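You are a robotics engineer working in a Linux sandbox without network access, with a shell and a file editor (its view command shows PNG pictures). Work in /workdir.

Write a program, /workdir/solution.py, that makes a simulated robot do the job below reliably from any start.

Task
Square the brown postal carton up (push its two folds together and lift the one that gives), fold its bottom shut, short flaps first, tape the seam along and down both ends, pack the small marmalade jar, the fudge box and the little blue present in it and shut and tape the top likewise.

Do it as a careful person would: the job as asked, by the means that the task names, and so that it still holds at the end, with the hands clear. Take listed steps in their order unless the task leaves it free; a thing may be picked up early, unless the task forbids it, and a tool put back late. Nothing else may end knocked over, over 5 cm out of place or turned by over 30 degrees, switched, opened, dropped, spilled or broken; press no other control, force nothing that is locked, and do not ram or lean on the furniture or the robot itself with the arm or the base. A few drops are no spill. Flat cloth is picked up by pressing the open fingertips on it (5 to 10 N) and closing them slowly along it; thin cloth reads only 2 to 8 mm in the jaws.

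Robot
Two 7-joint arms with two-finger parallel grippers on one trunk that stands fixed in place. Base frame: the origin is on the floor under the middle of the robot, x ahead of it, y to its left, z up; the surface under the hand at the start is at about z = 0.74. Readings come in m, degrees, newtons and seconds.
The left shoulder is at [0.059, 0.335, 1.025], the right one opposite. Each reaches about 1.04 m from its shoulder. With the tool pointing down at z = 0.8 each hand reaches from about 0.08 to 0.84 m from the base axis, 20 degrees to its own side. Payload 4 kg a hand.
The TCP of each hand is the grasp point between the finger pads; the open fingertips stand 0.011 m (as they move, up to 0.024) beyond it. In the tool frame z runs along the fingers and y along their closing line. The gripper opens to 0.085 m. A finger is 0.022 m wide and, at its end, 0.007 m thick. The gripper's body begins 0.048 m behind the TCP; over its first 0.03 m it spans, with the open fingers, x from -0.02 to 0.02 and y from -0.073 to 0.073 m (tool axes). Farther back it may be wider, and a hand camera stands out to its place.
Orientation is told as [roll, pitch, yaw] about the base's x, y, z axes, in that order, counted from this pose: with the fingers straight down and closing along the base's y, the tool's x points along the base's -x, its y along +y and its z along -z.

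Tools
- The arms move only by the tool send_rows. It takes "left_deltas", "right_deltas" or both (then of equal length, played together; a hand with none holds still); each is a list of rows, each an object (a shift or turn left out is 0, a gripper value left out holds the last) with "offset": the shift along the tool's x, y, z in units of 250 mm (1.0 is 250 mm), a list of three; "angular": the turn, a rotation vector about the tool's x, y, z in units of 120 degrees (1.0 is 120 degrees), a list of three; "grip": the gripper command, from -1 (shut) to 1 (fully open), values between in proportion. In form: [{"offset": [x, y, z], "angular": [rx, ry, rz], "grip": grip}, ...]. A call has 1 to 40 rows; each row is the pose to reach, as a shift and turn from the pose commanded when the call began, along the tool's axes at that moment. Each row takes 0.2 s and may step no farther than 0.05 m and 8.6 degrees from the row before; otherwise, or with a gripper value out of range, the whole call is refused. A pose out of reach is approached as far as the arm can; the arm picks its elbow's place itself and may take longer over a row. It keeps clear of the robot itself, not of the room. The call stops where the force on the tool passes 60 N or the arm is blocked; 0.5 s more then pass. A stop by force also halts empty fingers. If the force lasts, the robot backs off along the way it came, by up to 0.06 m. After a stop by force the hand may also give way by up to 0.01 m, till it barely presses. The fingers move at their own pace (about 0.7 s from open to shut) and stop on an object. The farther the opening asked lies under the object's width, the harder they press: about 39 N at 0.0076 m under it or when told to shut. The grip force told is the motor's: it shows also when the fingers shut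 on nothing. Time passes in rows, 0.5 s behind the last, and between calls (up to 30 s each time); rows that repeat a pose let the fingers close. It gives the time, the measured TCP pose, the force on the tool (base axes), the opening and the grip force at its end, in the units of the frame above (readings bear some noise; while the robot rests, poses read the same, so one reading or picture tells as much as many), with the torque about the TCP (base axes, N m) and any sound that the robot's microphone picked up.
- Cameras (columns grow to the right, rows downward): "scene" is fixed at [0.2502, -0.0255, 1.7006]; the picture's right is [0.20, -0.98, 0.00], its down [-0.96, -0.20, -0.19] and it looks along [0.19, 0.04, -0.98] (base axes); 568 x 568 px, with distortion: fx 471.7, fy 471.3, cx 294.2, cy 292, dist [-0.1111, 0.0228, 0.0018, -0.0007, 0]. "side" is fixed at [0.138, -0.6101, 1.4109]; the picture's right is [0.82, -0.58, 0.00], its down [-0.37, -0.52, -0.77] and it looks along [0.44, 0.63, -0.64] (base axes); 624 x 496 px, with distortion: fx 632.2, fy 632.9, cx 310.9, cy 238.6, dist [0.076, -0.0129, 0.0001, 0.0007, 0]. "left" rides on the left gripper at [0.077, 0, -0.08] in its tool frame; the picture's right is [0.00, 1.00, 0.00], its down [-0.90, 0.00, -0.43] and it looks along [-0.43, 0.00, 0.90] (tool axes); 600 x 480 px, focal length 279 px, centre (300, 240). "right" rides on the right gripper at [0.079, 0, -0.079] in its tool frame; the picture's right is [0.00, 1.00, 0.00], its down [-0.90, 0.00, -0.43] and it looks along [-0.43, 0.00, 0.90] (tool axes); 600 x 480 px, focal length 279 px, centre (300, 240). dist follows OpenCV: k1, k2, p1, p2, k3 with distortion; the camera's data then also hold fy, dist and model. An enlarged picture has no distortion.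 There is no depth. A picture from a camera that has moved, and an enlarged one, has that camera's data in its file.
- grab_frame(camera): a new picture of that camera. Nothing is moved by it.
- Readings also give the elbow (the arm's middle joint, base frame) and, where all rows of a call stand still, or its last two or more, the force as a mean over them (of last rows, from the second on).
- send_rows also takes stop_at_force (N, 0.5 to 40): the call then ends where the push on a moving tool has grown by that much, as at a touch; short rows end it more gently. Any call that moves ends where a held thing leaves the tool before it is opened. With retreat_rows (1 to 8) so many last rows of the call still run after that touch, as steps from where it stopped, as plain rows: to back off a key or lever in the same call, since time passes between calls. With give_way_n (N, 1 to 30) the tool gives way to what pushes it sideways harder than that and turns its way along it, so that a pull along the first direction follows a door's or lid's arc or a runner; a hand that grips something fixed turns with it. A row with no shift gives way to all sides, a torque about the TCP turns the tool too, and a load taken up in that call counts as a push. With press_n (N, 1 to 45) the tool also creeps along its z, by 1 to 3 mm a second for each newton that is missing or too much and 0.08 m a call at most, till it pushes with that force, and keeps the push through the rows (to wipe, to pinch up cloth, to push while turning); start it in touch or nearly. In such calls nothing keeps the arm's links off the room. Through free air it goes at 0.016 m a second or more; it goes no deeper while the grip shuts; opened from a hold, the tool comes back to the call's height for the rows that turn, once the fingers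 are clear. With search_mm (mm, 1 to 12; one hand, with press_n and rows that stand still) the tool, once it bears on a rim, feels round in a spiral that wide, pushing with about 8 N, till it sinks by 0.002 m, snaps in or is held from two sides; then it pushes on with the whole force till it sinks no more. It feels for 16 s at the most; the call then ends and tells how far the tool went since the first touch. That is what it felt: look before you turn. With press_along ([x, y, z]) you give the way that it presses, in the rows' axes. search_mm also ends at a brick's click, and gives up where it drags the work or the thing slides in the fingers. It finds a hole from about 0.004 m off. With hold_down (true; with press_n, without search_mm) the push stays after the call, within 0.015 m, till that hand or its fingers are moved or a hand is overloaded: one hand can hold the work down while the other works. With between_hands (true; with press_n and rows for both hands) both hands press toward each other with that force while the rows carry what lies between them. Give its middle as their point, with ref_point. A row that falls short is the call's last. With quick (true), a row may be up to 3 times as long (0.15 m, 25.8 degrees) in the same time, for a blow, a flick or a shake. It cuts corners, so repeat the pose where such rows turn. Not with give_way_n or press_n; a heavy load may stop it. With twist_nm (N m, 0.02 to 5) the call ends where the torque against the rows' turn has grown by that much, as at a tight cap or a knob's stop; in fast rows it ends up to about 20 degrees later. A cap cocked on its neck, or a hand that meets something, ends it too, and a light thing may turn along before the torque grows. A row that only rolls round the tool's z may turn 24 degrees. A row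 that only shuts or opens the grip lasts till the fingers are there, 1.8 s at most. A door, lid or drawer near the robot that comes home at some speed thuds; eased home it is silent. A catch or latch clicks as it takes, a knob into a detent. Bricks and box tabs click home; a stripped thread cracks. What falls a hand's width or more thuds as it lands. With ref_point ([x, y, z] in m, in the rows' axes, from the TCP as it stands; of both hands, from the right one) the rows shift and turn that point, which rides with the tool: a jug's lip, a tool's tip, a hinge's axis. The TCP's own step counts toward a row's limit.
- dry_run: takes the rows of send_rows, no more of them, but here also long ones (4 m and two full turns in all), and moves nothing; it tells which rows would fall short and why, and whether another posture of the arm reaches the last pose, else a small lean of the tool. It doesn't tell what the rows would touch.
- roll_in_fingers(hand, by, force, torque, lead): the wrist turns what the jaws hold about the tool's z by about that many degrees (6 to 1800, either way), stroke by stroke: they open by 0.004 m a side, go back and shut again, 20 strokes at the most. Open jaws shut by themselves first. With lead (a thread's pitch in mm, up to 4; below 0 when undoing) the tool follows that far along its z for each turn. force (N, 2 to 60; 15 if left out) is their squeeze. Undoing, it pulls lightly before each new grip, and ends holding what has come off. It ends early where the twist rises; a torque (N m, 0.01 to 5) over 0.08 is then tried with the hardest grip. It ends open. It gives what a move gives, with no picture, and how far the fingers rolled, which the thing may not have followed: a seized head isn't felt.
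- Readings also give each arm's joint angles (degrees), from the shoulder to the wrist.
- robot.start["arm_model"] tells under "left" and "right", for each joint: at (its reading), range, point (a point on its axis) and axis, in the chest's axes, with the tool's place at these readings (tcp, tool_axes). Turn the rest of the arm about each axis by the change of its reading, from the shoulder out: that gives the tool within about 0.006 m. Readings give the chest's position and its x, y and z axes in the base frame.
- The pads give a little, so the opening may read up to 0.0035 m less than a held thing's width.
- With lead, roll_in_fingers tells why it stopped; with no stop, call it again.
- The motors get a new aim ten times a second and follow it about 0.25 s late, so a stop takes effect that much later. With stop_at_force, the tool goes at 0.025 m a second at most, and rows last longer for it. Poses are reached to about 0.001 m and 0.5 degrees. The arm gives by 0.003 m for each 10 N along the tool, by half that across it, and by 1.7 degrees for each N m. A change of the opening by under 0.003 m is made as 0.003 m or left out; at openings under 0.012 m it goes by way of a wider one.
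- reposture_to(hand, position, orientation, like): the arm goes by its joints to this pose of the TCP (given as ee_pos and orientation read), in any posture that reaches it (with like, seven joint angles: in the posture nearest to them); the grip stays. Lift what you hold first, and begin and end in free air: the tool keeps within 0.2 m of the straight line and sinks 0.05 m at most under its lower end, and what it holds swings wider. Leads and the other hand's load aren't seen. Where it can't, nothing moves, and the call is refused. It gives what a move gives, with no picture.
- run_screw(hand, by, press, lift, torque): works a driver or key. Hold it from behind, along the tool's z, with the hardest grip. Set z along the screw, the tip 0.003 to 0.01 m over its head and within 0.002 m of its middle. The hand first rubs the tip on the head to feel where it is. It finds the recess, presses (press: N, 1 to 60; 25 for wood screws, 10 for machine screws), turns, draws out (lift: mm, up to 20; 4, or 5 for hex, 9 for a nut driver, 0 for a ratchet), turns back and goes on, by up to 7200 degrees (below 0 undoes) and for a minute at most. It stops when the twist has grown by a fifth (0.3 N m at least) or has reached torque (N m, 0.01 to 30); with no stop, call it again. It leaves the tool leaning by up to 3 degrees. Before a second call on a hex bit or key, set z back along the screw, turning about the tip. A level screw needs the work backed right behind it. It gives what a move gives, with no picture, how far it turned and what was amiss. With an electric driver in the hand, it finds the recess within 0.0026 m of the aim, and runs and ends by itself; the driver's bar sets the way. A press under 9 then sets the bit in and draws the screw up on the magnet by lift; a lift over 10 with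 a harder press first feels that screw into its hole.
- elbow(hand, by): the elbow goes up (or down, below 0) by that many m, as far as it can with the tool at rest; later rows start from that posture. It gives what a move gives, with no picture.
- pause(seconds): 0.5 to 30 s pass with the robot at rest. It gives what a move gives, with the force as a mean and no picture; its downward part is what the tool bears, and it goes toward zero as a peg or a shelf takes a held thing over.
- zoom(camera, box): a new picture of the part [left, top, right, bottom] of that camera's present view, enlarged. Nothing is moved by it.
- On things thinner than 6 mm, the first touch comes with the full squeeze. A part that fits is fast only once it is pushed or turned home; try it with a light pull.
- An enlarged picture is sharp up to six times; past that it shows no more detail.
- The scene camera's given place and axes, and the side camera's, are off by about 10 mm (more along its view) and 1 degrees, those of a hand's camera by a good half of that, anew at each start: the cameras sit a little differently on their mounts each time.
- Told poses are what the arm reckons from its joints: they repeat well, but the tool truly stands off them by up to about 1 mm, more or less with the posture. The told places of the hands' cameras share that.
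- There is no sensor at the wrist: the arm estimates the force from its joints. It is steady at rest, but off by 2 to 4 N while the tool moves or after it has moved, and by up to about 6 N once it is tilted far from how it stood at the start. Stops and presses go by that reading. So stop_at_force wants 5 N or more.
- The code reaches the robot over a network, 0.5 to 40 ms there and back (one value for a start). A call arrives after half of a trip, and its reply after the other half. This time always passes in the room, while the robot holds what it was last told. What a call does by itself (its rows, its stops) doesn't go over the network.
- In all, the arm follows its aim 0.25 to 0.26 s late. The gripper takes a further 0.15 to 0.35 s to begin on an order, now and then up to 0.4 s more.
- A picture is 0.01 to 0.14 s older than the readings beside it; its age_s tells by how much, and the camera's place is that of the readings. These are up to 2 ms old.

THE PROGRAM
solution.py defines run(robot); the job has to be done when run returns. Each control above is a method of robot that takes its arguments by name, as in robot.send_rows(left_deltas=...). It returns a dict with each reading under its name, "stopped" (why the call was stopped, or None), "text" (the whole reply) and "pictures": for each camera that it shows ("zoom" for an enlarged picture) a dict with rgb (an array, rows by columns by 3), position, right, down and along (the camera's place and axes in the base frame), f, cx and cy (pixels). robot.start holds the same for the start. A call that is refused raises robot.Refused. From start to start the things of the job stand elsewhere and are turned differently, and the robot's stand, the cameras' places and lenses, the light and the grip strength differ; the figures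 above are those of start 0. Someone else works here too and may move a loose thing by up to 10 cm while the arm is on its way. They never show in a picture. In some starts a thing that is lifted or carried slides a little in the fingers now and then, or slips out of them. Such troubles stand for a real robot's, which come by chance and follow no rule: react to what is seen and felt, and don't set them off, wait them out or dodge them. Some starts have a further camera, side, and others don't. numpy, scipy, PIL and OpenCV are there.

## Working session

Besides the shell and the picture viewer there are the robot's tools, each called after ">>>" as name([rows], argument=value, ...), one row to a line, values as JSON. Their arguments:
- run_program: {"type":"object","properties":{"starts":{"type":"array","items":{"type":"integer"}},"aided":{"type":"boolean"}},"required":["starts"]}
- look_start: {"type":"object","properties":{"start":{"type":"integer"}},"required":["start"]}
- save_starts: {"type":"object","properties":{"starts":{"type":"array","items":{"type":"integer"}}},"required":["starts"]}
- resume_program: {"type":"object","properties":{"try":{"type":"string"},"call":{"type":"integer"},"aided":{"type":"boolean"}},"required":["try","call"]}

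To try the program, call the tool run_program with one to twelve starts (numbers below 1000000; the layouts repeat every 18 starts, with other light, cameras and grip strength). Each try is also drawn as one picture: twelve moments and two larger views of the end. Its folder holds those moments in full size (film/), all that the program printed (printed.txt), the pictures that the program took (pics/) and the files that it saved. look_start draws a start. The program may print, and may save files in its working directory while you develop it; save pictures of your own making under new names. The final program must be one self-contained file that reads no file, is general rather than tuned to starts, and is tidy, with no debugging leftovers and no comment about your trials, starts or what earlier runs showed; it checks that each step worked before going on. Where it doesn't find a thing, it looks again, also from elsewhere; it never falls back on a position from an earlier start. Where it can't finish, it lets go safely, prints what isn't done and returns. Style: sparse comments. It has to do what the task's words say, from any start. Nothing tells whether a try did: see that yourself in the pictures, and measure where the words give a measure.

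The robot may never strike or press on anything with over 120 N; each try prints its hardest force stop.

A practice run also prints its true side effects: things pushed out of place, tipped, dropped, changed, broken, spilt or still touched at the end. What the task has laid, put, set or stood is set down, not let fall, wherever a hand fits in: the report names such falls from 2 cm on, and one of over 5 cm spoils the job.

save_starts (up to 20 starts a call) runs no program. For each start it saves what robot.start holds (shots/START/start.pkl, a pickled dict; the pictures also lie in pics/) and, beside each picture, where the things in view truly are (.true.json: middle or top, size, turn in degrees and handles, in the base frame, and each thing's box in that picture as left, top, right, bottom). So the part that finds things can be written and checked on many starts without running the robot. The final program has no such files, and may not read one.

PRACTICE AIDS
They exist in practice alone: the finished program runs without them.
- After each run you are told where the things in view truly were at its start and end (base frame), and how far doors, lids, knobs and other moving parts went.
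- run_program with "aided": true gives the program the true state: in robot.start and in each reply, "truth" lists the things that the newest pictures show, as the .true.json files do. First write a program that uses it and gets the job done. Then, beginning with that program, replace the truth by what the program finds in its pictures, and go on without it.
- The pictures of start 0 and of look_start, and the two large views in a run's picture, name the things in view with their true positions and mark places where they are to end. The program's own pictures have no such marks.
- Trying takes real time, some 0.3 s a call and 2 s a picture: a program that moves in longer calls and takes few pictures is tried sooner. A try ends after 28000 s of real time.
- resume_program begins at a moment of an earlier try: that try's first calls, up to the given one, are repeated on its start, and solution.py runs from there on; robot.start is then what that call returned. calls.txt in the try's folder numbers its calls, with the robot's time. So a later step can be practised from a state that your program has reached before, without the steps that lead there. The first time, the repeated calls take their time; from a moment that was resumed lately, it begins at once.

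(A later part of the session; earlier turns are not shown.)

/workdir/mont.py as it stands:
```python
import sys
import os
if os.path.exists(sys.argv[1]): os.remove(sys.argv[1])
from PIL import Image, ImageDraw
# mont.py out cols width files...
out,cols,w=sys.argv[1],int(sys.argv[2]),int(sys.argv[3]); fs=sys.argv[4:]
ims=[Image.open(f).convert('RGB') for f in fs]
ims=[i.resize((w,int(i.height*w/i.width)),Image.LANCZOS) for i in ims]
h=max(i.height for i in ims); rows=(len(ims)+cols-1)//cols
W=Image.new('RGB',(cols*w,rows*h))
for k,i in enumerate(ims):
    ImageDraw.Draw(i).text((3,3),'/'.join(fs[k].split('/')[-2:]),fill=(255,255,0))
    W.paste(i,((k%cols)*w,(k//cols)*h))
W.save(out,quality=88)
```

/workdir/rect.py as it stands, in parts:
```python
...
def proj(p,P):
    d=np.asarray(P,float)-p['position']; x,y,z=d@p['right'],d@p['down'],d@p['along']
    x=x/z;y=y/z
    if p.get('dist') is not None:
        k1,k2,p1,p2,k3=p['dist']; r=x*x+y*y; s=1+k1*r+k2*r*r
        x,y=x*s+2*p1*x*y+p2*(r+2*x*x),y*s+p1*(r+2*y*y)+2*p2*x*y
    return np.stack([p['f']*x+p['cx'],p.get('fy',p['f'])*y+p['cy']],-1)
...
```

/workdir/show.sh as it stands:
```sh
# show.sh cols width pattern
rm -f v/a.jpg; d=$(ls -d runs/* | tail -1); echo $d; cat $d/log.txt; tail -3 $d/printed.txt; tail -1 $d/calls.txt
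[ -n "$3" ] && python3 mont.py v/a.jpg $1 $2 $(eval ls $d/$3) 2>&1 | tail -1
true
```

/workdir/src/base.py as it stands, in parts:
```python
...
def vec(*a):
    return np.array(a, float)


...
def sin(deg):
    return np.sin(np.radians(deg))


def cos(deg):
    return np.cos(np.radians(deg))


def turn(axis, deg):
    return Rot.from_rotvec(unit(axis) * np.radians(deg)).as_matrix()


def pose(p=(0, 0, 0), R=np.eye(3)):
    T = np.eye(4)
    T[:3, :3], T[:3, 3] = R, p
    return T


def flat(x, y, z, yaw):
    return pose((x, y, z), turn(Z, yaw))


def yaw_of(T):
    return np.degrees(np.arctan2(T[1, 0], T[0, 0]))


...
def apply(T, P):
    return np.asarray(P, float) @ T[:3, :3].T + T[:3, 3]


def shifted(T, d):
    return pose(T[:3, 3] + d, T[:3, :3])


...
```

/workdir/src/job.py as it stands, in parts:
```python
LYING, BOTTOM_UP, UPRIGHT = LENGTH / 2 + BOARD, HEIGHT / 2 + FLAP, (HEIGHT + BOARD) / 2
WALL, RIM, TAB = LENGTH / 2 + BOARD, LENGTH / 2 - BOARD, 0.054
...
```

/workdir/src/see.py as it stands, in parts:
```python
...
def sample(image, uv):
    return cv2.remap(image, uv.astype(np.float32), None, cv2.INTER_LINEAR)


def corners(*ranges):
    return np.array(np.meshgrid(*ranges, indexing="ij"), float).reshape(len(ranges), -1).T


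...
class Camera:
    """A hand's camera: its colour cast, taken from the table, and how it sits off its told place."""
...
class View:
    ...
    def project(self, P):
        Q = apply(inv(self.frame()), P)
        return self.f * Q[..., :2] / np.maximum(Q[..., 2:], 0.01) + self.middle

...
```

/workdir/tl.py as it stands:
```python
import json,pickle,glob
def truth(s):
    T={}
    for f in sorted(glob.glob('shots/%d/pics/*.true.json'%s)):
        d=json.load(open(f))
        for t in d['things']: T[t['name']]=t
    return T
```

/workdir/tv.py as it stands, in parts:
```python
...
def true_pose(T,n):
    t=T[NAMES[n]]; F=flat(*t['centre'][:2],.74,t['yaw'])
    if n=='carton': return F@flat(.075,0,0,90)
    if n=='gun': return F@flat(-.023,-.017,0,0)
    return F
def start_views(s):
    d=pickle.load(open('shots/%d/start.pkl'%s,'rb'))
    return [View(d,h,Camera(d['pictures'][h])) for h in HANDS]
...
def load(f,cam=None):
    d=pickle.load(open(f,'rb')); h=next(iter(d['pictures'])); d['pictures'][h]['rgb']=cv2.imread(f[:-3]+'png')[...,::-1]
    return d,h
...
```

>>> resume_program(try="050_start11", call=55, aided=true)

```text
start 11: the program ran to its end; ended at 673 s after 224 calls; force stops 0; side effects: none; picture: runs/051_start11/film.png
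truly, at the start (base frame, m): brown postal carton middle [0.4, -0.115, 0.742], turned -90.0 degrees; small marmalade jar middle [0.466, 0.098, 0.772], turned -97.0 degrees; brown postal carton inside top [0.35, -0.115, 0.818], turned -90.0 degrees; fudge box middle [0.387, 0.108, 0.76], turned -94.0 degrees; little blue present middle [0.308, 0.118, 0.762], turned -99.0 degrees; brown postal carton back top flap middle [0.494, -0.265, 0.751], turned to 0.0 degrees (shut 90.0, open 0.0); brown postal carton right top flap middle [0.49, -0.295, 0.744], turned to -0.0 degrees (shut 90.0, open 0.0); brown postal carton back wall middle [0.4, -0.265, 0.751], turned to 178.0 degrees (shut 90.0, open 0.0); brown postal carton right wall middle [0.4, -0.295, 0.744], turned to 2.0 degrees (shut 90.0, open 0.0); red present tray middle [0.387, 0.108, 0.746], turned -97.0 degrees; brown postal carton front top flap middle [0.494, -0.115, 0.742], turned to 0.0 degrees (shut 90.0, open 0.0); brown postal carton left top flap middle [0.49, -0.085, 0.748], turned to 0.0 degrees (shut 90.0, open 0.0); brown postal carton back bottom flap middle [0.306, -0.265, 0.751], turned to 0.0 degrees (shut 90.0, open 0.0); brown postal carton left wall middle [0.4, -0.085, 0.748], turned to 2.0 degrees (shut 90.0, open 0.0); brown postal carton right bottom flap middle [0.31, -0.295, 0.744], turned to -0.0 degrees (shut 90.0, open 0.0); carton leaflet middle [0.76, -0.17, 0.873], turned -90.0 degrees
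truly, at the end (base frame, m): brown postal carton middle [0.419, -0.1, 0.797], turned 12.0 degrees; small marmalade jar middle [0.425, -0.177, 0.774], turned -126.0 degrees; brown postal carton inside top [0.435, -0.175, 0.748], turned 12.0 degrees; fudge box middle [0.472, -0.122, 0.763], turned -172.0 degrees; little blue present middle [0.497, -0.196, 0.765], turned -177.0 degrees; brown postal carton back top flap middle [0.442, -0.213, 0.853], turned to 90.2 degrees (shut 90.0, open 0.0); brown postal carton front top flap middle [0.427, -0.137, 0.853], turned to 90.3 degrees (shut 90.0, open 0.0); brown postal carton right top flap middle [0.501, -0.16, 0.849], turned to 90.0 degrees (shut 90.0, open 0.0); brown postal carton left top flap middle [0.367, -0.19, 0.849], turned to 90.0 degrees (shut 90.0, open 0.0); brown postal carton back wall middle [0.45, -0.25, 0.797], turned to 89.6 degrees (shut 90.0, open 0.0); red tape gun middle [0.423, -0.506, 0.769], turned 2.0 degrees; red present tray middle [0.387, 0.108, 0.746], turned -97.0 degrees; brown postal carton right wall middle [0.539, -0.152, 0.797], turned to 90.4 degrees (shut 90.0, open 0.0); brown postal carton left wall middle [0.33, -0.198, 0.797], turned to 90.4 degrees (shut 90.0, open 0.0); brown postal carton front bottom flap middle [0.427, -0.137, 0.742], turned to 90.0 degrees (shut 90.0, open 0.0); brown postal carton back bottom flap middle [0.442, -0.213, 0.742], turned to 90.0 degrees (shut 90.0, open 0.0)
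truly, parts that move: brown postal carton back top flap turns from 90 (shut) to 0 (open) degrees: 0 at the start, -0.2 to 90.3 on the way, 90.2 at the end; brown postal carton right top flap turns from 90 (shut) to 0 (open) degrees: -0 at the start, -0 to 141.6 on the way, 90 at the end; brown postal carton back wall turns from 90 (shut) to 0 (open) degrees: 178 at the start, 47.1 to 178 on the way, 89.6 at the end; brown postal carton right wall turns from 90 (shut) to 0 (open) degrees: 2 at the start, 2 to 132.9 on the way, 90.4 at the end; brown postal carton front top flap turns from 90 (shut) to 0 (open) degrees: 0 at the start, -1 to 90.3 on the way, 90.3 at the end; brown postal carton left top flap turns from 90 (shut) to 0 (open) degrees: 0 at the start, 0 to 143.9 on the way, 90 at the end; brown postal carton back bottom flap turns from 90 (shut) to 0 (open) degrees: 0 at the start, 0 to 90.3 on the way, 90 at the end; brown postal carton left wall turns from 90 (shut) to 0 (open) degrees: 2 at the start, 2 to 132.9 on the way, 90.4 at the end
The carton is packed, and taped shut at the bottom and the top.
```

```bash
cd /workdir && bash show.sh | grep -v "near limit" | sed 's/ C\[.*t90//' | cut -c1-150
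```

```text
runs/051_start11
== tape the bottom #2 146.9
#6 hold   FL[-2, 1, 10] FR[0, -2, 2]
  #8 spot gun [0.397, -0.525] 1 score 0.82 ease 52 err [0. 2.] 1
#11 grasp 0.022 22.7  FL[-2, 0, 10] FR[1, 0, 0] g[36, -18, 5]
hub [-0.1064, 0.0593, 0.025, -0.1484, 1.38, 0.0] 0.9873
#16 [0.135, 0.02, -16.0] [-0.0003, 0.0002, -0.0005]  FL[-2, 0, 10] FR[-1, -4, -1] g[36, -17, 7]
#17 [0.13, -0.055, -16.0] [-0.0001, -0.0001, -0.0003]  FL[-2, 0, 10] FR[-2, -2, 0] g[36, -17, 6]
slid [0.0004, -0.0002, 0.0001, 0.0242, -1.8553, -0.4111] 0.7949
   #19  !heard:rip
#19 [0.111, -0.054, -16.0] [0.0049, -0.0016, -0.0002]  FL[-2, 0, 10] FR[3, 0, -2] g[36, -17, 7]
#20 [0.1095, -0.054, -16.0] [0.0052, -0.001, -0.0007]  FL[-2, 1, 10] FR[2, -1, -3] g[37, -18, 6]
#21 [0.108, -0.054, -16.0] [0.0053, -0.001, -0.0009]  FL[-2, 1, 10] FR[3, -2, -3] g[36, -19, 6]
#22 [0.1065, -0.054, -16.0] [0.0065, -0.0016, -0.0014]  FL[-2, 1, 10] FR[5, -1, -2] g[36, -18, 6]
#23 [0.105, -0.054, -16.0] [0.006, -0.0013, -0.0014]  FL[-3, 1, 10] FR[3, -1, -2] g[36, -19, 6]
#24 [0.1035, -0.054, -16.0] [0.0059, -0.001, -0.001]  FL[-3, 1, 10] FR[3, -2, -2] g[37, -19, 6]
#25 [0.102, -0.054, -16.0] [0.0059, -0.0007, -0.0019]  FL[-3, 1, 10] FR[3, -2, -2] g[37, -20, 7]
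#26 [0.1005, -0.054, -16.0] [0.007, -0.0008, -0.0018]  FL[-3, 1, 10] FR[4, -1, -2] g[36, -20, 7]
   #27  !heard:rip
#27 [0.1005, -0.012, -16.0] [0.0055, -0.0013, -0.0019]  FL[-3, 1, 10] FR[2, -2, -2] g[36, -20, 7]
   #28  !heard:rip
#28 [0.1015, 0.0145, -10.0] [0.0002, 0.0, -0.0001]  FL[-3, 1, 10] FR[0, -2, -2] g[38, -18, 7]
   #29  !heard:rip
#29 [0.0935, 0.0105, -6.0] [-0.0009, 0.0002, 0.0027]  FL[-2, 0, 10] FR[-1, -3, 6] g[37, -17, 7]
#30 [0.0935, 0.0085, -6.0] [-0.0016, 0.0014, 0.0042]  FL[-2, 0, 10] FR[0, -2, 9] g[38, -17, 6]
   #31  !heard:rip, rip
#31 [0.02, 0.0092, 5.0] [-0.0001, 0.0021, 0.0035]  FL[-2, 0, 10] FR[-1, -2, 8] g[37, -17, 6]
   #36  !heard:rip, rip, rip
#36 [-0.075, 0.0077, 18.0] [0.0029, 0.0024, 0.0045] btf=3 FL[-1, 1, 16] FR[0, -2, 11] g[37, -17, 5]
   #37  !heard:rip
#37 [-0.0965, 0.0047, 40.0] [0.0013, 0.0001, 0.0017] btf=3 FL[-1, 0, 16] FR[-2, -3, 4] g[36, -19, 6]
   #38  !heard:rip
#38 [-0.13, -0.014, 55.0] [-0.0007, 0.0003, -0.0006] btf=3 FL[-1, 0, 16] FR[-1, -2, -2] g[36, -17, 5]
   #39  !heard:rip
#39 [-0.111, -0.014, 56.0] [-0.0049, 0.0019, -0.0013] btf=3 FL[-1, 0, 16] FR[-7, -4, 0] g[38, -15, 5]
#40 [-0.1095, -0.014, 56.0] [-0.0046, 0.0018, -0.0005] btf=3 FL[-1, 0, 16] FR[-8, -4, 0] g[38, -14, 5]
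#41 [-0.108, -0.014, 56.0] [-0.0045, 0.0013, -0.0014] btf=3 FL[-1, 0, 16] FR[-7, -4, -1] g[38, -13, 5]
#42 [-0.1065, -0.014, 56.0] [-0.0057, 0.0013, -0.0012] btf=3 FL[-1, 0, 16] FR[-8, -5, -1] g[39, -15, 6]
   #43  !heard:rip
#43 [-0.1065, -0.052, 56.0] [-0.0042, 0.0013, -0.0008] btf=3 FL[-1, 0, 16] FR[-6, -6, 0] g[39, -13, 5]
   #44  !heard:snap
#44 [-0.1135, -0.054, 38.0] [-0.0031, 0.0012, 0.0004] btf=3 FL[-1, 0, 16] FR[-5, -4, 0] g[38, -14, 6]
#45 [-0.05, 0.06, 5.0] [0.0004, 0.0006, -0.0001] btf=3 FL[-1, 0, 16] FR[0, -2, -2] g[38, -16, 6]
  #56 fit [0.437, -0.174] [12.6, -0.9, 82.8] 0.96 err [0.7 0.2] yaw -168.0 shear -0 
taped [1.0, 0.9829000234603882, 1.0, 1.0]
  #65 fit [0.437, -0.174] [12.5, -0.9, 83.0] 0.95 err [0.8 0.4] yaw -168.0 shear -0 
== turn it upright #65 286.0
#69 clamped   FL[-1, 7, 2] FR[2, -9, 1]
#71 down  C[0.419, -0.1, 0.849] y115.0 t89  FL[0, 6, 2] FR[-1, -8, 1]
  #75 fit [0.436, -0.175] [12.8, 0.4, 0.6] 0.91 err [1.2 0.3] yaw 103.0 shear -0 
#79 clamped   FL[-3, 5, 4] FR[2, -10, 2]
#81 down  C[0.42, -0.101, 0.797] y12.0 t89  FL[2, 2, 4] FR[0, -7, 2]
  #85 fit [0.435, -0.174] [12.6, 0.1, 1.9] 0.91 err [0.3 0.5] yaw 12.0 shear -0 
== pack the jar #85 327.5
  #87 spot jar [0.464, 0.098] -2 score 0.88 ease 70 err [-0. -2.] -0
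#90 grasp 0.0516 20.1  FL[-1, 0, 1] FR[1, -2, 1]
#94 placed -0.0005  FL[1, 1, 7] FR[1, -2, 1]
  #101 fit [0.435, -0.175] [12.4, 0.1, 1.8] 0.89 err [0.2 0.1] yaw 12.0 shear -0 
== pack the fudge box #101 366.4
  #103 spot fudge box [0.384, 0.108] 86 score 0.77 ease 70 err [ 0.5 -3. ] -0
#106 grasp 0.0464 17.2  FL[-1, 2, 2] FR[1, -2, 1]
#110 placed -0.0009  FL[-2, 3, 7] FR[2, -2, 0]
  #117 fit [0.435, -0.175] [12.4, -0.0, 1.3] 0.94 err [0.6 0.1] yaw 12.0 shear -0 
== pack the present #117 407.3
  #119 spot present [0.304, 0.119] 81 score 0.73 ease 61 err [ 0.1 -4.2] -0
#122 grasp 0.052 17.6  FL[-1, 2, 3] FR[0, -2, 2]
   #126  STOP row 19 (left hand): the force on the tool changed by as much as 
#126 placed 0.0001  FL[0, 0, 5] FR[-1, -1, 2]
  #133 fit [0.435, -0.175] [12.4, -0.1, 1.0] 0.92 err [0.5 0.1] yaw 12.0 shear -0 
== make room for the flaps #133 448.0
#138 jar 0.0516  FL[1, -1, 5] FR[1, -1, 1]
  #145 fit [0.435, -0.174] [12.5, -0.1, 1.2] 0.94 err [0.6 0.8] yaw 12.0 shear -0 
== fold the top #145 473.8
#148 short  ltf=142 rtf=141 FL[-4, 0, 7] FR[4, 0, 2]
  #155 fit [0.435, -0.174] [12.6, 0.3, 0.4] 0.97 err [0.9 0.8] yaw 12.0 shear -0 ltf=87 rtf=86
#158 long   FL[4, -4, 9] FR[0, 2, 8]
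  #163 fit [0.435, -0.174] [12.7, 0.3, 52.0] 0.95 err [0.7 0.6] yaw 12.0 shear -0 btf=52 ftf=52 ltf=88 rtf=88
== tape the top #163 534.8
#167 hold   FL[-2, 3, 11] FR[2, -1, 2]
  #169 spot gun [0.4, -0.524] 2 score 0.83 ease 52 err [0.7 0.4] 1
#172 grasp 0.022 22.7  FL[-2, 3, 11] FR[1, -1, 0] g[36, -17, 4]
hub [-0.1072, 0.0591, 0.0253, -0.0416, 1.0799, -0.0] 0.9625
#177 [0.135, 0.02, -16.0] [0.0004, 0.0007, -0.0007]  FL[-2, 3, 11] FR[-4, -2, -1] g[35, -17, 6]
#178 [0.13, -0.055, -16.0] [0.0009, 0.0004, -0.0001]  FL[-2, 3, 11] FR[-2, -3, -2] g[35, -18, 6]
slid [-0.0002, -0.0002, 0.0011, -0.5222, -0.1686, -0.3506] 0.9875
   #180  !heard:rip
#180 [0.111, -0.054, -16.0] [0.0053, -0.0002, -0.0013]  FL[-2, 3, 11] FR[1, -1, -3] g[35, -18, 6]
#181 [0.1095, -0.054, -16.0] [0.0059, -0.0009, -0.0012]  FL[-2, 3, 11] FR[2, -2, -2] g[35, -18, 7]
   #182  !heard:snap, rip
#182 [0.108, -0.054, -16.0] [0.0061, -0.0008, -0.0015]  FL[-2, 3, 11] FR[3, -2, -1] g[35, -18, 7]
#183 [0.1065, -0.054, -16.0] [0.0064, -0.0004, -0.0019]  FL[-2, 3, 11] FR[3, -2, -1] g[36, -19, 6]
#184 [0.105, -0.054, -16.0] [0.0061, -0.0005, -0.0018]  FL[-2, 3, 11] FR[3, -2, -2] g[36, -19, 6]
#185 [0.1035, -0.054, -16.0] [0.0062, -0.0004, -0.0019]  FL[-2, 3, 11] FR[4, -2, -1] g[36, -19, 6]
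#186 [0.102, -0.054, -16.0] [0.007, -0.0006, -0.0019]  FL[-2, 3, 11] FR[4, -2, 0] g[34, -19, 7]
   #187  !heard:snap, rip, rip
#187 [0.102, -0.012, -16.0] [0.0052, -0.0009, -0.0015]  FL[-2, 3, 11] FR[1, -4, -2] g[35, -20, 7]
   #188  !heard:rip
#188 [0.1015, 0.0145, -10.0] [0.0004, -0.0013, 0.0001]  FL[-2, 3, 11] FR[-2, -3, -3] g[37, -17, 6]
   #189  !heard:rip
#189 [0.0935, 0.0105, -6.0] [0.0, 0.0007, 0.0028]  FL[-2, 3, 10] FR[0, -3, 4] g[37, -17, 6]
#190 [0.0935, 0.0085, -6.0] [-0.0006, 0.0016, 0.0042]  FL[-2, 3, 10] FR[-1, -2, 7] g[36, -17, 6]
   #191  !heard:rip, rip
#191 [0.02, 0.0092, 5.0] [-0.0005, 0.0012, 0.0028]  FL[-2, 3, 10] FR[-1, -3, 5] g[36, -17, 4]
   #196  !heard:rip, rip, rip
#196 [-0.075, 0.0077, 18.0] [0.0019, 0.0023, 0.0036]  FL[1, 1, 18] FR[0, -1, 9] g[35, -17, 4]
   #197  !heard:rip
#197 [-0.0965, 0.0047, 40.0] [0.0012, 0.0009, 0.0021]  FL[1, 0, 18] FR[-2, -2, 3] g[35, -19, 4]
#198 [-0.13, -0.014, 55.0] [0.0002, 0.0004, 0.0]  FL[1, 1, 18] FR[-1, -2, -2] g[36, -17, 4]
   #199  !heard:rip
#199 [-0.111, -0.014, 56.0] [-0.0052, 0.0026, -0.0009]  FL[1, 1, 18] FR[-6, -4, 1] g[35, -16, 3]
   #200  !heard:rip
#200 [-0.1095, -0.014, 56.0] [-0.0045, 0.0021, -0.0013]  FL[1, 0, 17] FR[-7, -4, -1] g[36, -15, 3]
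#201 [-0.108, -0.014, 56.0] [-0.0059, 0.0021, -0.0013]  FL[1, 1, 18] FR[-7, -6, 2] g[36, -15, 3]
   #202  !heard:rip, snap, rip
#202 [-0.108, -0.052, 56.0] [-0.0047, 0.0024, -0.0009]  FL[1, 1, 18] FR[-6, -4, 0] g[36, -14, 4]
   #203  !heard:snap
#203 [-0.115, -0.054, 38.0] [-0.0026, -0.0001, -0.001]  FL[1, 1, 18] FR[-5, -4, -2] g[36, -15, 4]
#204 [-0.05, 0.06, 5.0] [0.0007, 0.0003, -0.0001]  FL[0, 2, 19] FR[-2, -4, -3] g[36, -18, 5]
  #215 fit [0.435, -0.174] [12.6, 0.2, 80.2] 0.98 err [0.9 0.5] yaw 12.0 shear -0 
taped [1.0, 0.9819999933242798, 1.0, 1.0]
  #224 fit [0.436, -0.174] [12.6, 0.2, 80.3] 1.00 err [1.1 0.6] yaw 12.0 shear -0 
The carton is packed, and taped shut at the bottom and the top.
279 672.8 s grab_frame
```

```bash
cd /workdir; cat > t4.py <<'P'
import sys
exec(open('tv.py').read()); exec(open('src/job.py').read())
R='runs/051_start11/'
ims=[]
for stf,fs,H in (('state65',(58,61),BOTTOM_UP+UPRIGHT),('state163',(217,220),2*UPRIGHT)):
    name,st=pickle.load(open(R+stf+'.pkl','rb'))
    for s,f in zip((1,-1),fs):
        d,h=load(R+'g%03d_left.pkl'%f); c=Camera(d['pictures'][h]); c.__dict__.update(st['cams'][h]); v=View(d,h,c)
        top=shifted(st['carton'],H*Z)
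        P=corners([s*WALL],np.arange(-.09,.09,.0005),np.arange(.02,-.14,-.0005)).reshape(360,-1,3).transpose(1,0,2)
        im=np.clip(sample(v.rgb,v.project(apply(top,P))),0,255).astype(np.uint8)[...,::-1].copy()
        for k in range(0,12): cv2.line(im,(0,40+20*k),(30 if k%5 else 60,40+20*k),(255,0,0),1)
        ims.append(im)
g=cv2.imread(R+'g142_left.png')
cv2.imwrite('v/a.jpg',np.hstack(ims+[cv2.resize(g,(400,ims[0].shape[0]))]))
for s in range(18):
    t=truth(s).get('carton leaflet'); print(s,t and (t['centre'],t['size'],t['yaw'],t['tilt']))
P
python3 t4.py
```

```text
0 None
1 None
2 ([0.72, -0.241, 0.873], [0.42, 0.193, 0.265], -72.0, 0)
3 ([0.729, -0.222, 0.873], [0.42, 0.193, 0.265], -102.0, 0)
4 ([0.778, -0.097, 0.873], [0.42, 0.193, 0.265], -90.0, 0)
5 ([0.86, -0.27, 0.873], [0.42, 0.193, 0.265], -90.0, 0)
6 None
7 None
8 None
9 None
10 None
11 ([0.76, -0.17, 0.873], [0.42, 0.193, 0.265], -90.0, 0)
12 None
13 ([0.775, -0.181, 0.873], [0.42, 0.193, 0.265], -91.0, 0)
14 None
15 ([0.777, -0.072, 0.873], [0.42, 0.193, 0.265], -101.0, 0)
16 ([0.81, -0.12, 0.873], [0.42, 0.193, 0.265], -90.0, 0)
17 None
```

View /workdir/v/a.jpg

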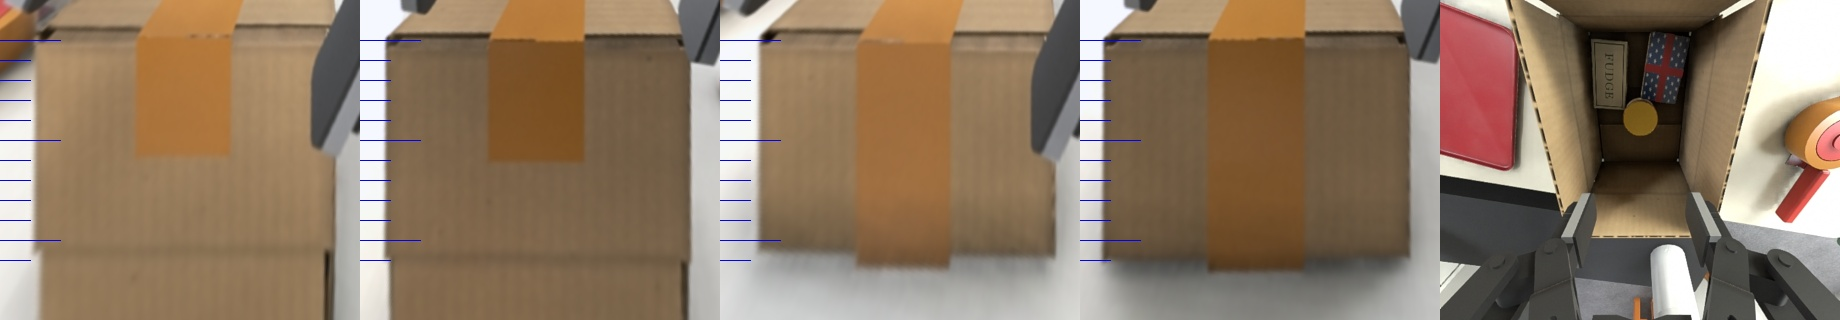

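```bash
cd /workdir && python3 mont.py v/a.jpg 6 320 $(for s in 0 1 2 3 4 5 6 7 8 9 10 11 12 13 14 15 16 17; do ls shots/$s/pics/*scene.png; done); ls shots/2/pics shots/3/pics; cat tl.py
```

```text
shots/2/pics:
000_left.json
000_left.png
000_left.true.json
000_right.json
000_right.png
000_right.true.json
000_scene.json
000_scene.png
000_scene.true.json
000_side.json
000_side.png
000_side.true.json

shots/3/pics:
000_left.json
000_left.png
000_left.true.json
000_right.json
000_right.png
000_right.true.json
000_scene.json
000_scene.png
000_scene.true.json
000_side.json
000_side.png
000_side.true.json
import json,pickle,glob
def truth(s):
    T={}
    for f in sorted(glob.glob('shots/%d/pics/*.true.json'%s)):
        d=json.load(open(f))
        for t in d['things']: T[t['name']]=t
    return T
```

View /workdir/v/a.jpg

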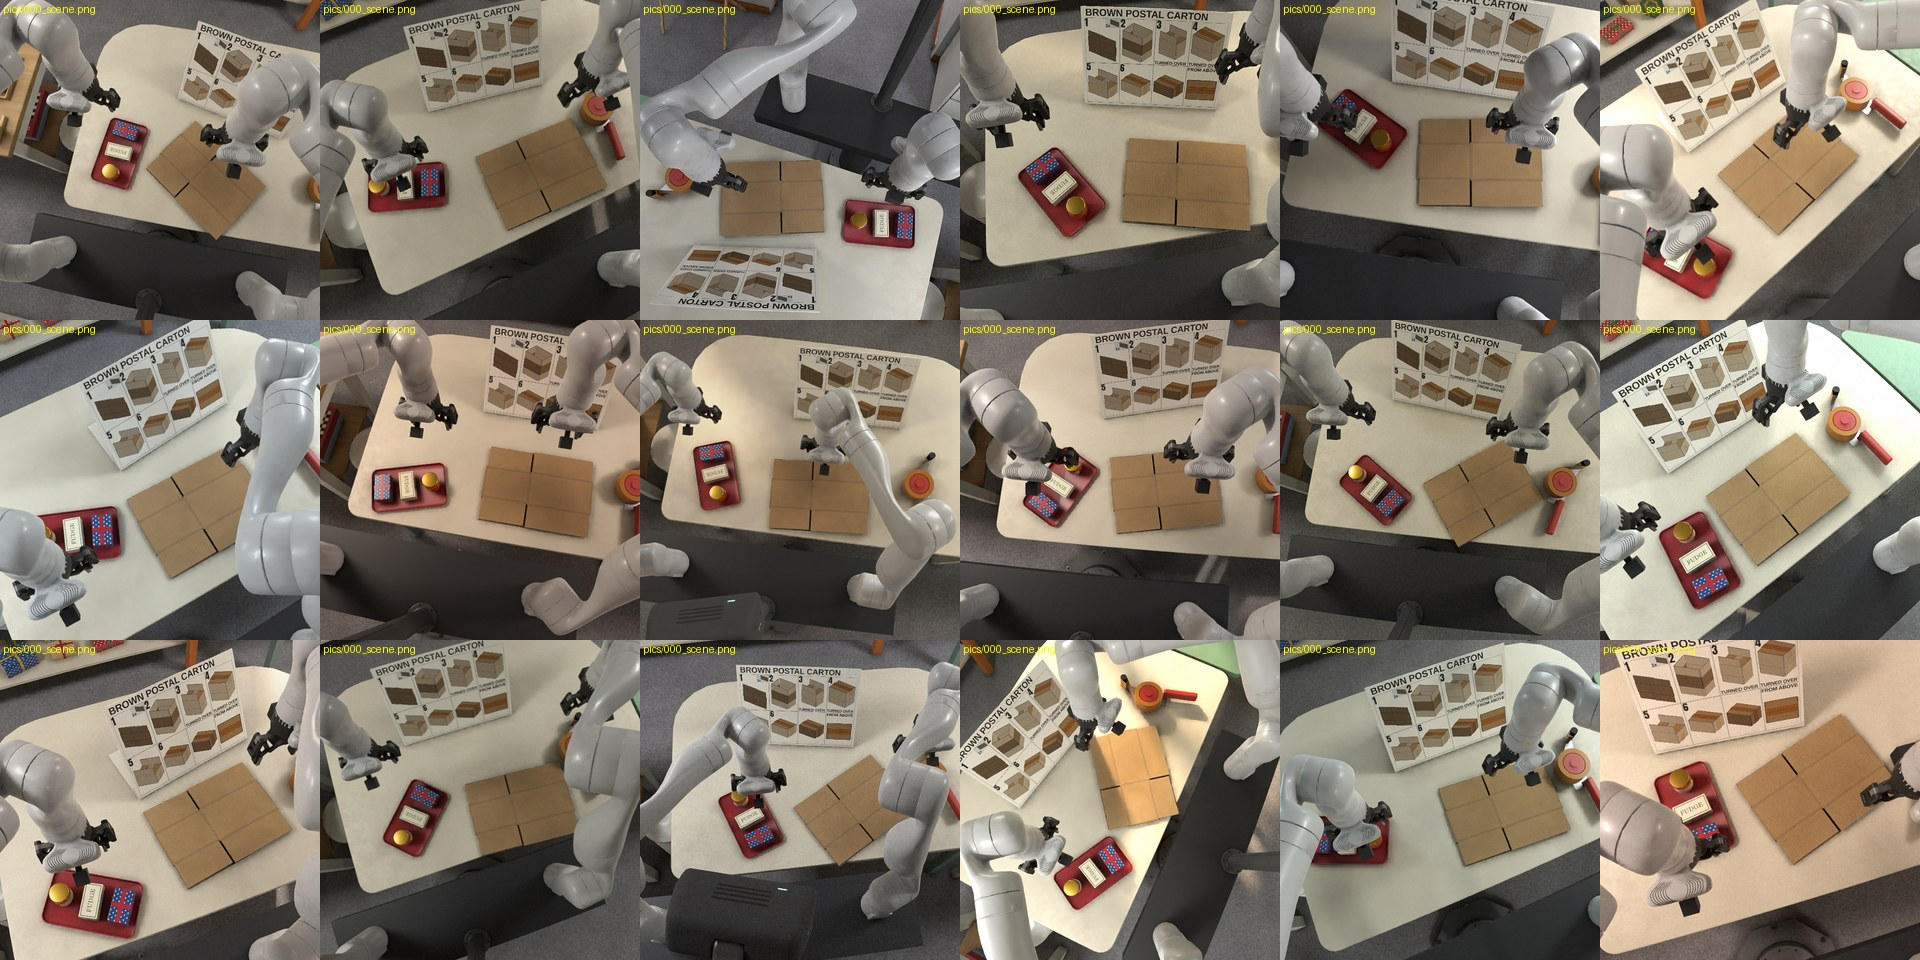

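```bash
cd /workdir && cat > t5.py <<'P'
exec(open('tv.py').read())
R='runs/050_start11/'
name,st=pickle.load(open(R+'state55.pkl','rb'))
ims=[]
for f in ('g004_left','g011_left','g101_left'):
    d,h=load(R+f+'.pkl'); c=Camera(d['pictures'][h]); c.__dict__.update(st['cams'][h]); v=View(d,h,c)
    im=d['pictures'][h]['rgb'][...,::-1].copy()
    B=corners((.76-.0965,.76+.0965),(-.38,.04),(.74,1.005)); uv=v.project(B).astype(int)
    for i in range(8):
        for j in range(i):
            if (B[i]!=B[j]).sum()==1: cv2.line(im,tuple(uv[i].tolist()),tuple(uv[j].tolist()),(255,0,0),1)
    ims.append(im)
ims[2]=cv2.resize(cv2.imread('shots/3/pics/000_side.png'),(600,480))
cv2.imwrite('v/a.jpg',np.hstack(ims))
P
python3 t5.py
```

```text
(no output)
```

View /workdir/v/a.jpg

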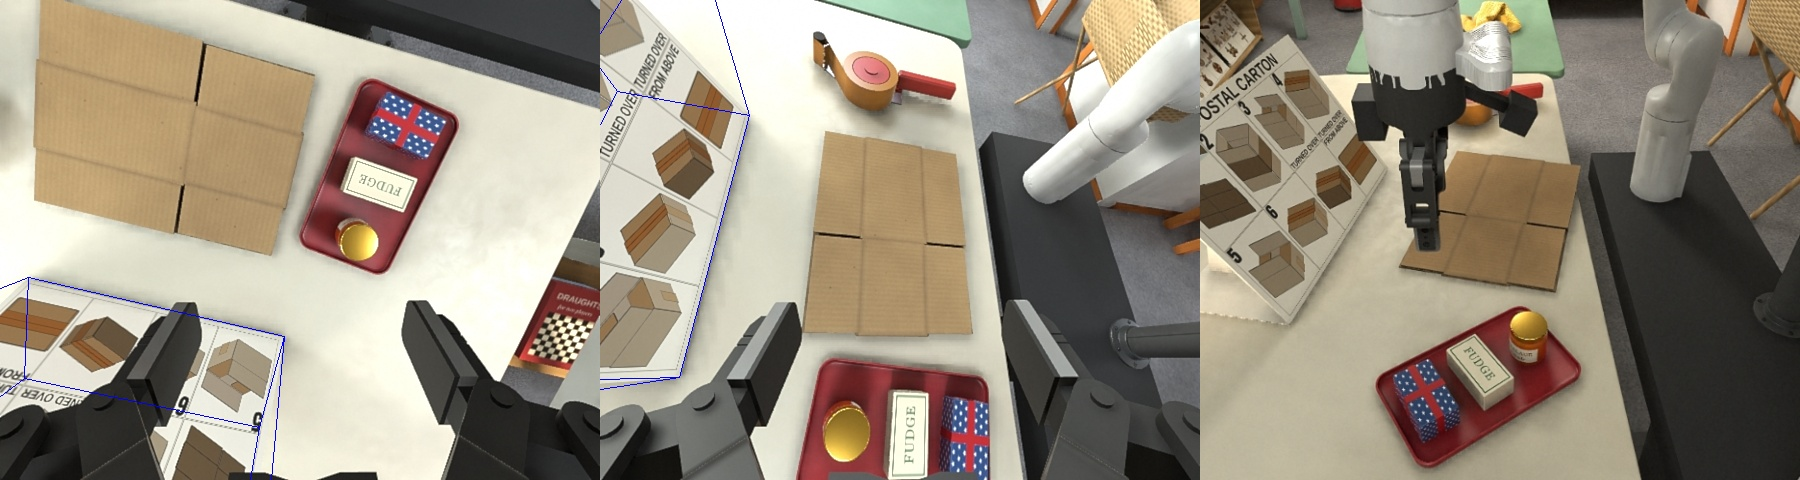

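```bash
cd /workdir && cat > t5.py <<'P'
exec(open('tv.py').read())
R='runs/050_start11/'
name,st=pickle.load(open(R+'state55.pkl','rb'))
d,h=load(R+'g011_left.pkl'); c=Camera(d['pictures'][h]); c.__dict__.update(st['cams'][h]); v=View(d,h,c)
for a in (20,25,30,36):
    uv=v.project(vec(.6635,-.38,.74)+np.linspace(0,.3,61)[:,None]*vec(sin(a),0,cos(a)))
    print(a,np.interp(0,uv[::-1,1],uv[::-1,0]))
import json
for s in range(18):
    T=truth(s); F=true_pose(T,'carton'); t=T['red present tray'] if 'red present tray' in T else None
    print(s,F[:2,3].round(3),round(yaw_of(F)),t and (t['centre'],t['yaw']),T.get('red tape gun',{}).get('centre'),T.get('red tape gun',{}).get('yaw'))
P
python3 t5.py; cat rect.py | head -30; ls v
```

```text
20 64.74793909077897
25 51.81578308830771
30 38.460665843287984
36 21.53875987800879
0 [ 0.402 -0.122] -35 ([0.437, 0.204, 0.746], 83.0) None None
1 [ 0.422 -0.271] -2 ([0.558, 0.146, 0.746], -20.0) [0.498, -0.543, 0.769] -13.0
2 [ 0.443 -0.275] 21 ([0.413, 0.112, 0.746], -167.0) None None
3 [ 0.366 -0.257] -14 ([0.4, 0.105, 0.746], 122.0) [0.393, -0.651, 0.769] 15.0
4 [ 0.469 -0.187] 8 ([0.52, 0.176, 0.746], 152.0) [0.437, -0.584, 0.769] 0.0
5 [ 0.52  -0.265] 2 ([0.518, 0.141, 0.746], 111.0) [0.52, -0.61, 0.769] 0.0
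6 [ 0.518 -0.288] 0 ([0.619, 0.066, 0.746], -21.0) [0.544, -0.638, 0.769] 2.0
7 [ 0.4  -0.29] 0 ([0.336, 0.134, 0.746], -164.0) None None
8 [ 0.369 -0.15 ] 4 ([0.399, 0.242, 0.746], 109.0) None None
9 [ 0.465 -0.231] 10 ([0.448, 0.125, 0.746], -121.0) None None
10 [ 0.395 -0.214] 35 ([0.36, 0.176, 0.746], -35.0) None None
11 [ 0.4  -0.19] 0 ([0.387, 0.108, 0.746], -97.0) None None
12 [ 0.447 -0.356] 10 ([0.339, 0.048, 0.746], -29.0) [0.433, -0.675, 0.769] -4.0
13 [ 0.326 -0.298] -5 ([0.414, 0.068, 0.746], 46.0) [0.431, -0.559, 0.769] 1.0
14 [ 0.398 -0.322] 30 ([0.396, 0.05, 0.746], -69.0) [0.448, -0.627, 0.769] 15.0
15 [ 0.4   -0.135] 38 ([0.378, 0.243, 0.746], -29.0) [0.445, -0.465, 0.769] 18.0
16 [ 0.464 -0.187] -4 ([0.557, 0.301, 0.746], 158.0) None None
17 [ 0.584 -0.225] 19 ([0.608, 0.111, 0.746], -84.0) [0.529, -0.506, 0.769] -27.0
import pickle,numpy as np,cv2
def proj(p,P):
    d=np.asarray(P,float)-p['position']; x,y,z=d@p['right'],d@p['down'],d@p['along']
    x=x/z;y=y/z
    if p.get('dist') is not None:
        k1,k2,p1,p2,k3=p['dist']; r=x*x+y*y; s=1+k1*r+k2*r*r
        x,y=x*s+2*p1*x*y+p2*(r+2*x*x),y*s+p1*(r+2*y*y)+2*p2*x*y
    return np.stack([p['f']*x+p['cx'],p.get('fy',p['f'])*y+p['cy']],-1)
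def back(p,u,v,z):
    d=np.array(p['along'])+(u-p['cx'])/p['f']*np.array(p['right'])+(v-p['cy'])/p['f']*np.array(p['down'])
    return np.array(p['position'])+d*(z-p['position'][2])/d[2]
a.jpg
all0.jpg
all1.jpg
b.jpg
c22.png
```

```bash
cd /workdir; cat > t6.py <<'P'
exec(open('tv.py').read())
from rect import proj
ims=[]
for s in range(18):
    d=pickle.load(open('shots/%d/start.pkl'%s,'rb')); p=d['pictures']['scene']
    st=.0025
    P=corners(np.arange(.9,.15,-st),np.arange(.2,-.6,-st),[.74]).reshape(300,-1,3)
    im=sample(p['rgb'],proj(p,P))[...,::-1].copy()
    px=lambda Q:np.c_[(.2-Q[:,1])/st,(.9-Q[:,0])/st].astype(np.int32)
    for x in (.2,.3,.6,.7,.8): cv2.polylines(im,[px(np.array([[x,.2],[x,-.6]]))],False,(255,120,0),1)
    W=flat(.435,-.175,.74,12)
    cv2.polylines(im,[px(apply(W,corners((-.1085,.1085),(-.078,.078),[0])[[0,1,3,2]]))],True,(0,160,0),1)
    cv2.polylines(im,[px(apply(W,corners((.1085,.22),(-.03,.03),[0])[[0,1,3,2]]))],True,(0,0,255),1)
    cv2.putText(im,str(s),(4,16),0,.6,(0,0,255),2)
    ims.append(im)
cv2.imwrite('v/a.jpg',np.vstack([np.hstack(ims[i:i+6]) for i in (0,6,12)]))
P
python3 t6.py
```

```text
(no output)
```

View /workdir/v/a.jpg

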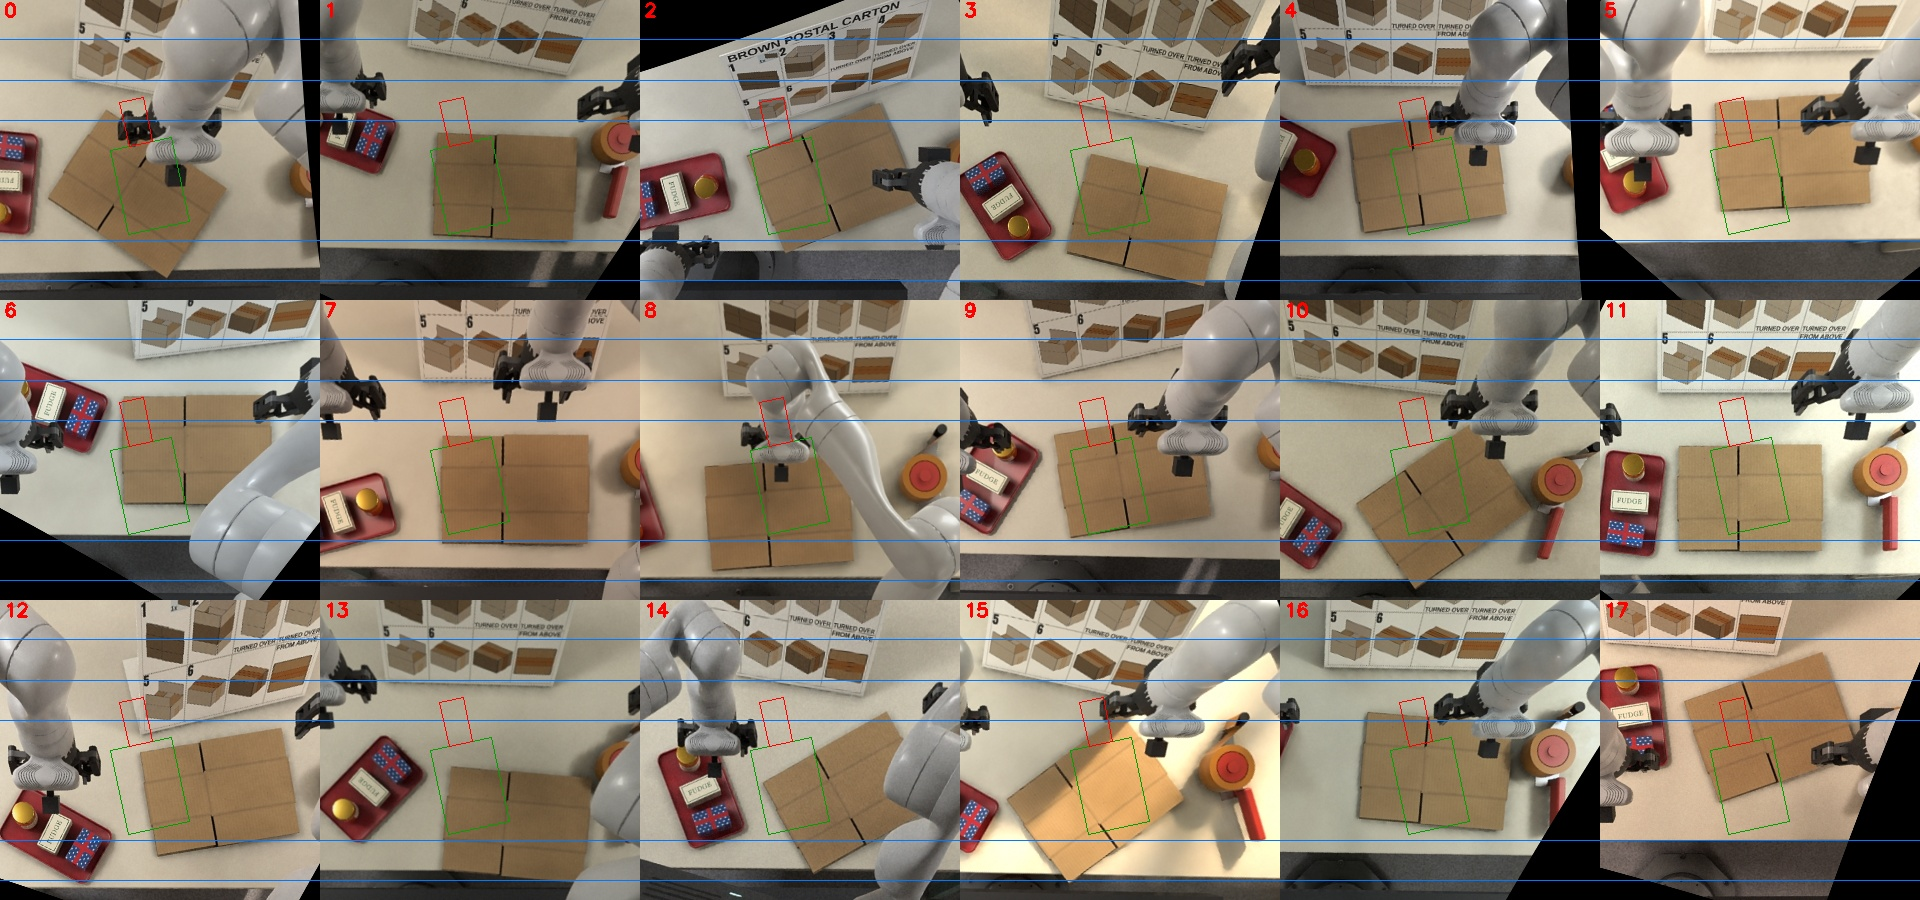

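```bash
cd /workdir; cat > t5.py <<'P'
exec(open('tv.py').read())
R='runs/050_start11/'
name,st=pickle.load(open(R+'state55.pkl','rb'))
ims=[]
for f in ('g004_left','g005_right','g007_left','g008_right','g011_left','g012_right'):
    d,h=load(R+f+'.pkl'); c=Camera(d['pictures'][h]); c.__dict__.update(st['cams'][h]); v=View(d,h,c)
    P=corners([0],np.arange(.24,-.24,-.001),np.arange(.3,-.02,-.001)).reshape(480,-1,3).transpose(1,0,2)
    ims.append(np.clip(sample(v.rgb*(.5+.5*v.clear[...,None]),v.project(apply(pose((.6635,-.17,.74),turn(Y,20)),P))),0,255).astype(np.uint8)[...,::-1].copy())
cv2.imwrite('v/a.jpg',np.vstack([np.hstack(ims[:3]),np.hstack(ims[3:])]))
P
python3 t5.py
```

```text
(no output)
```

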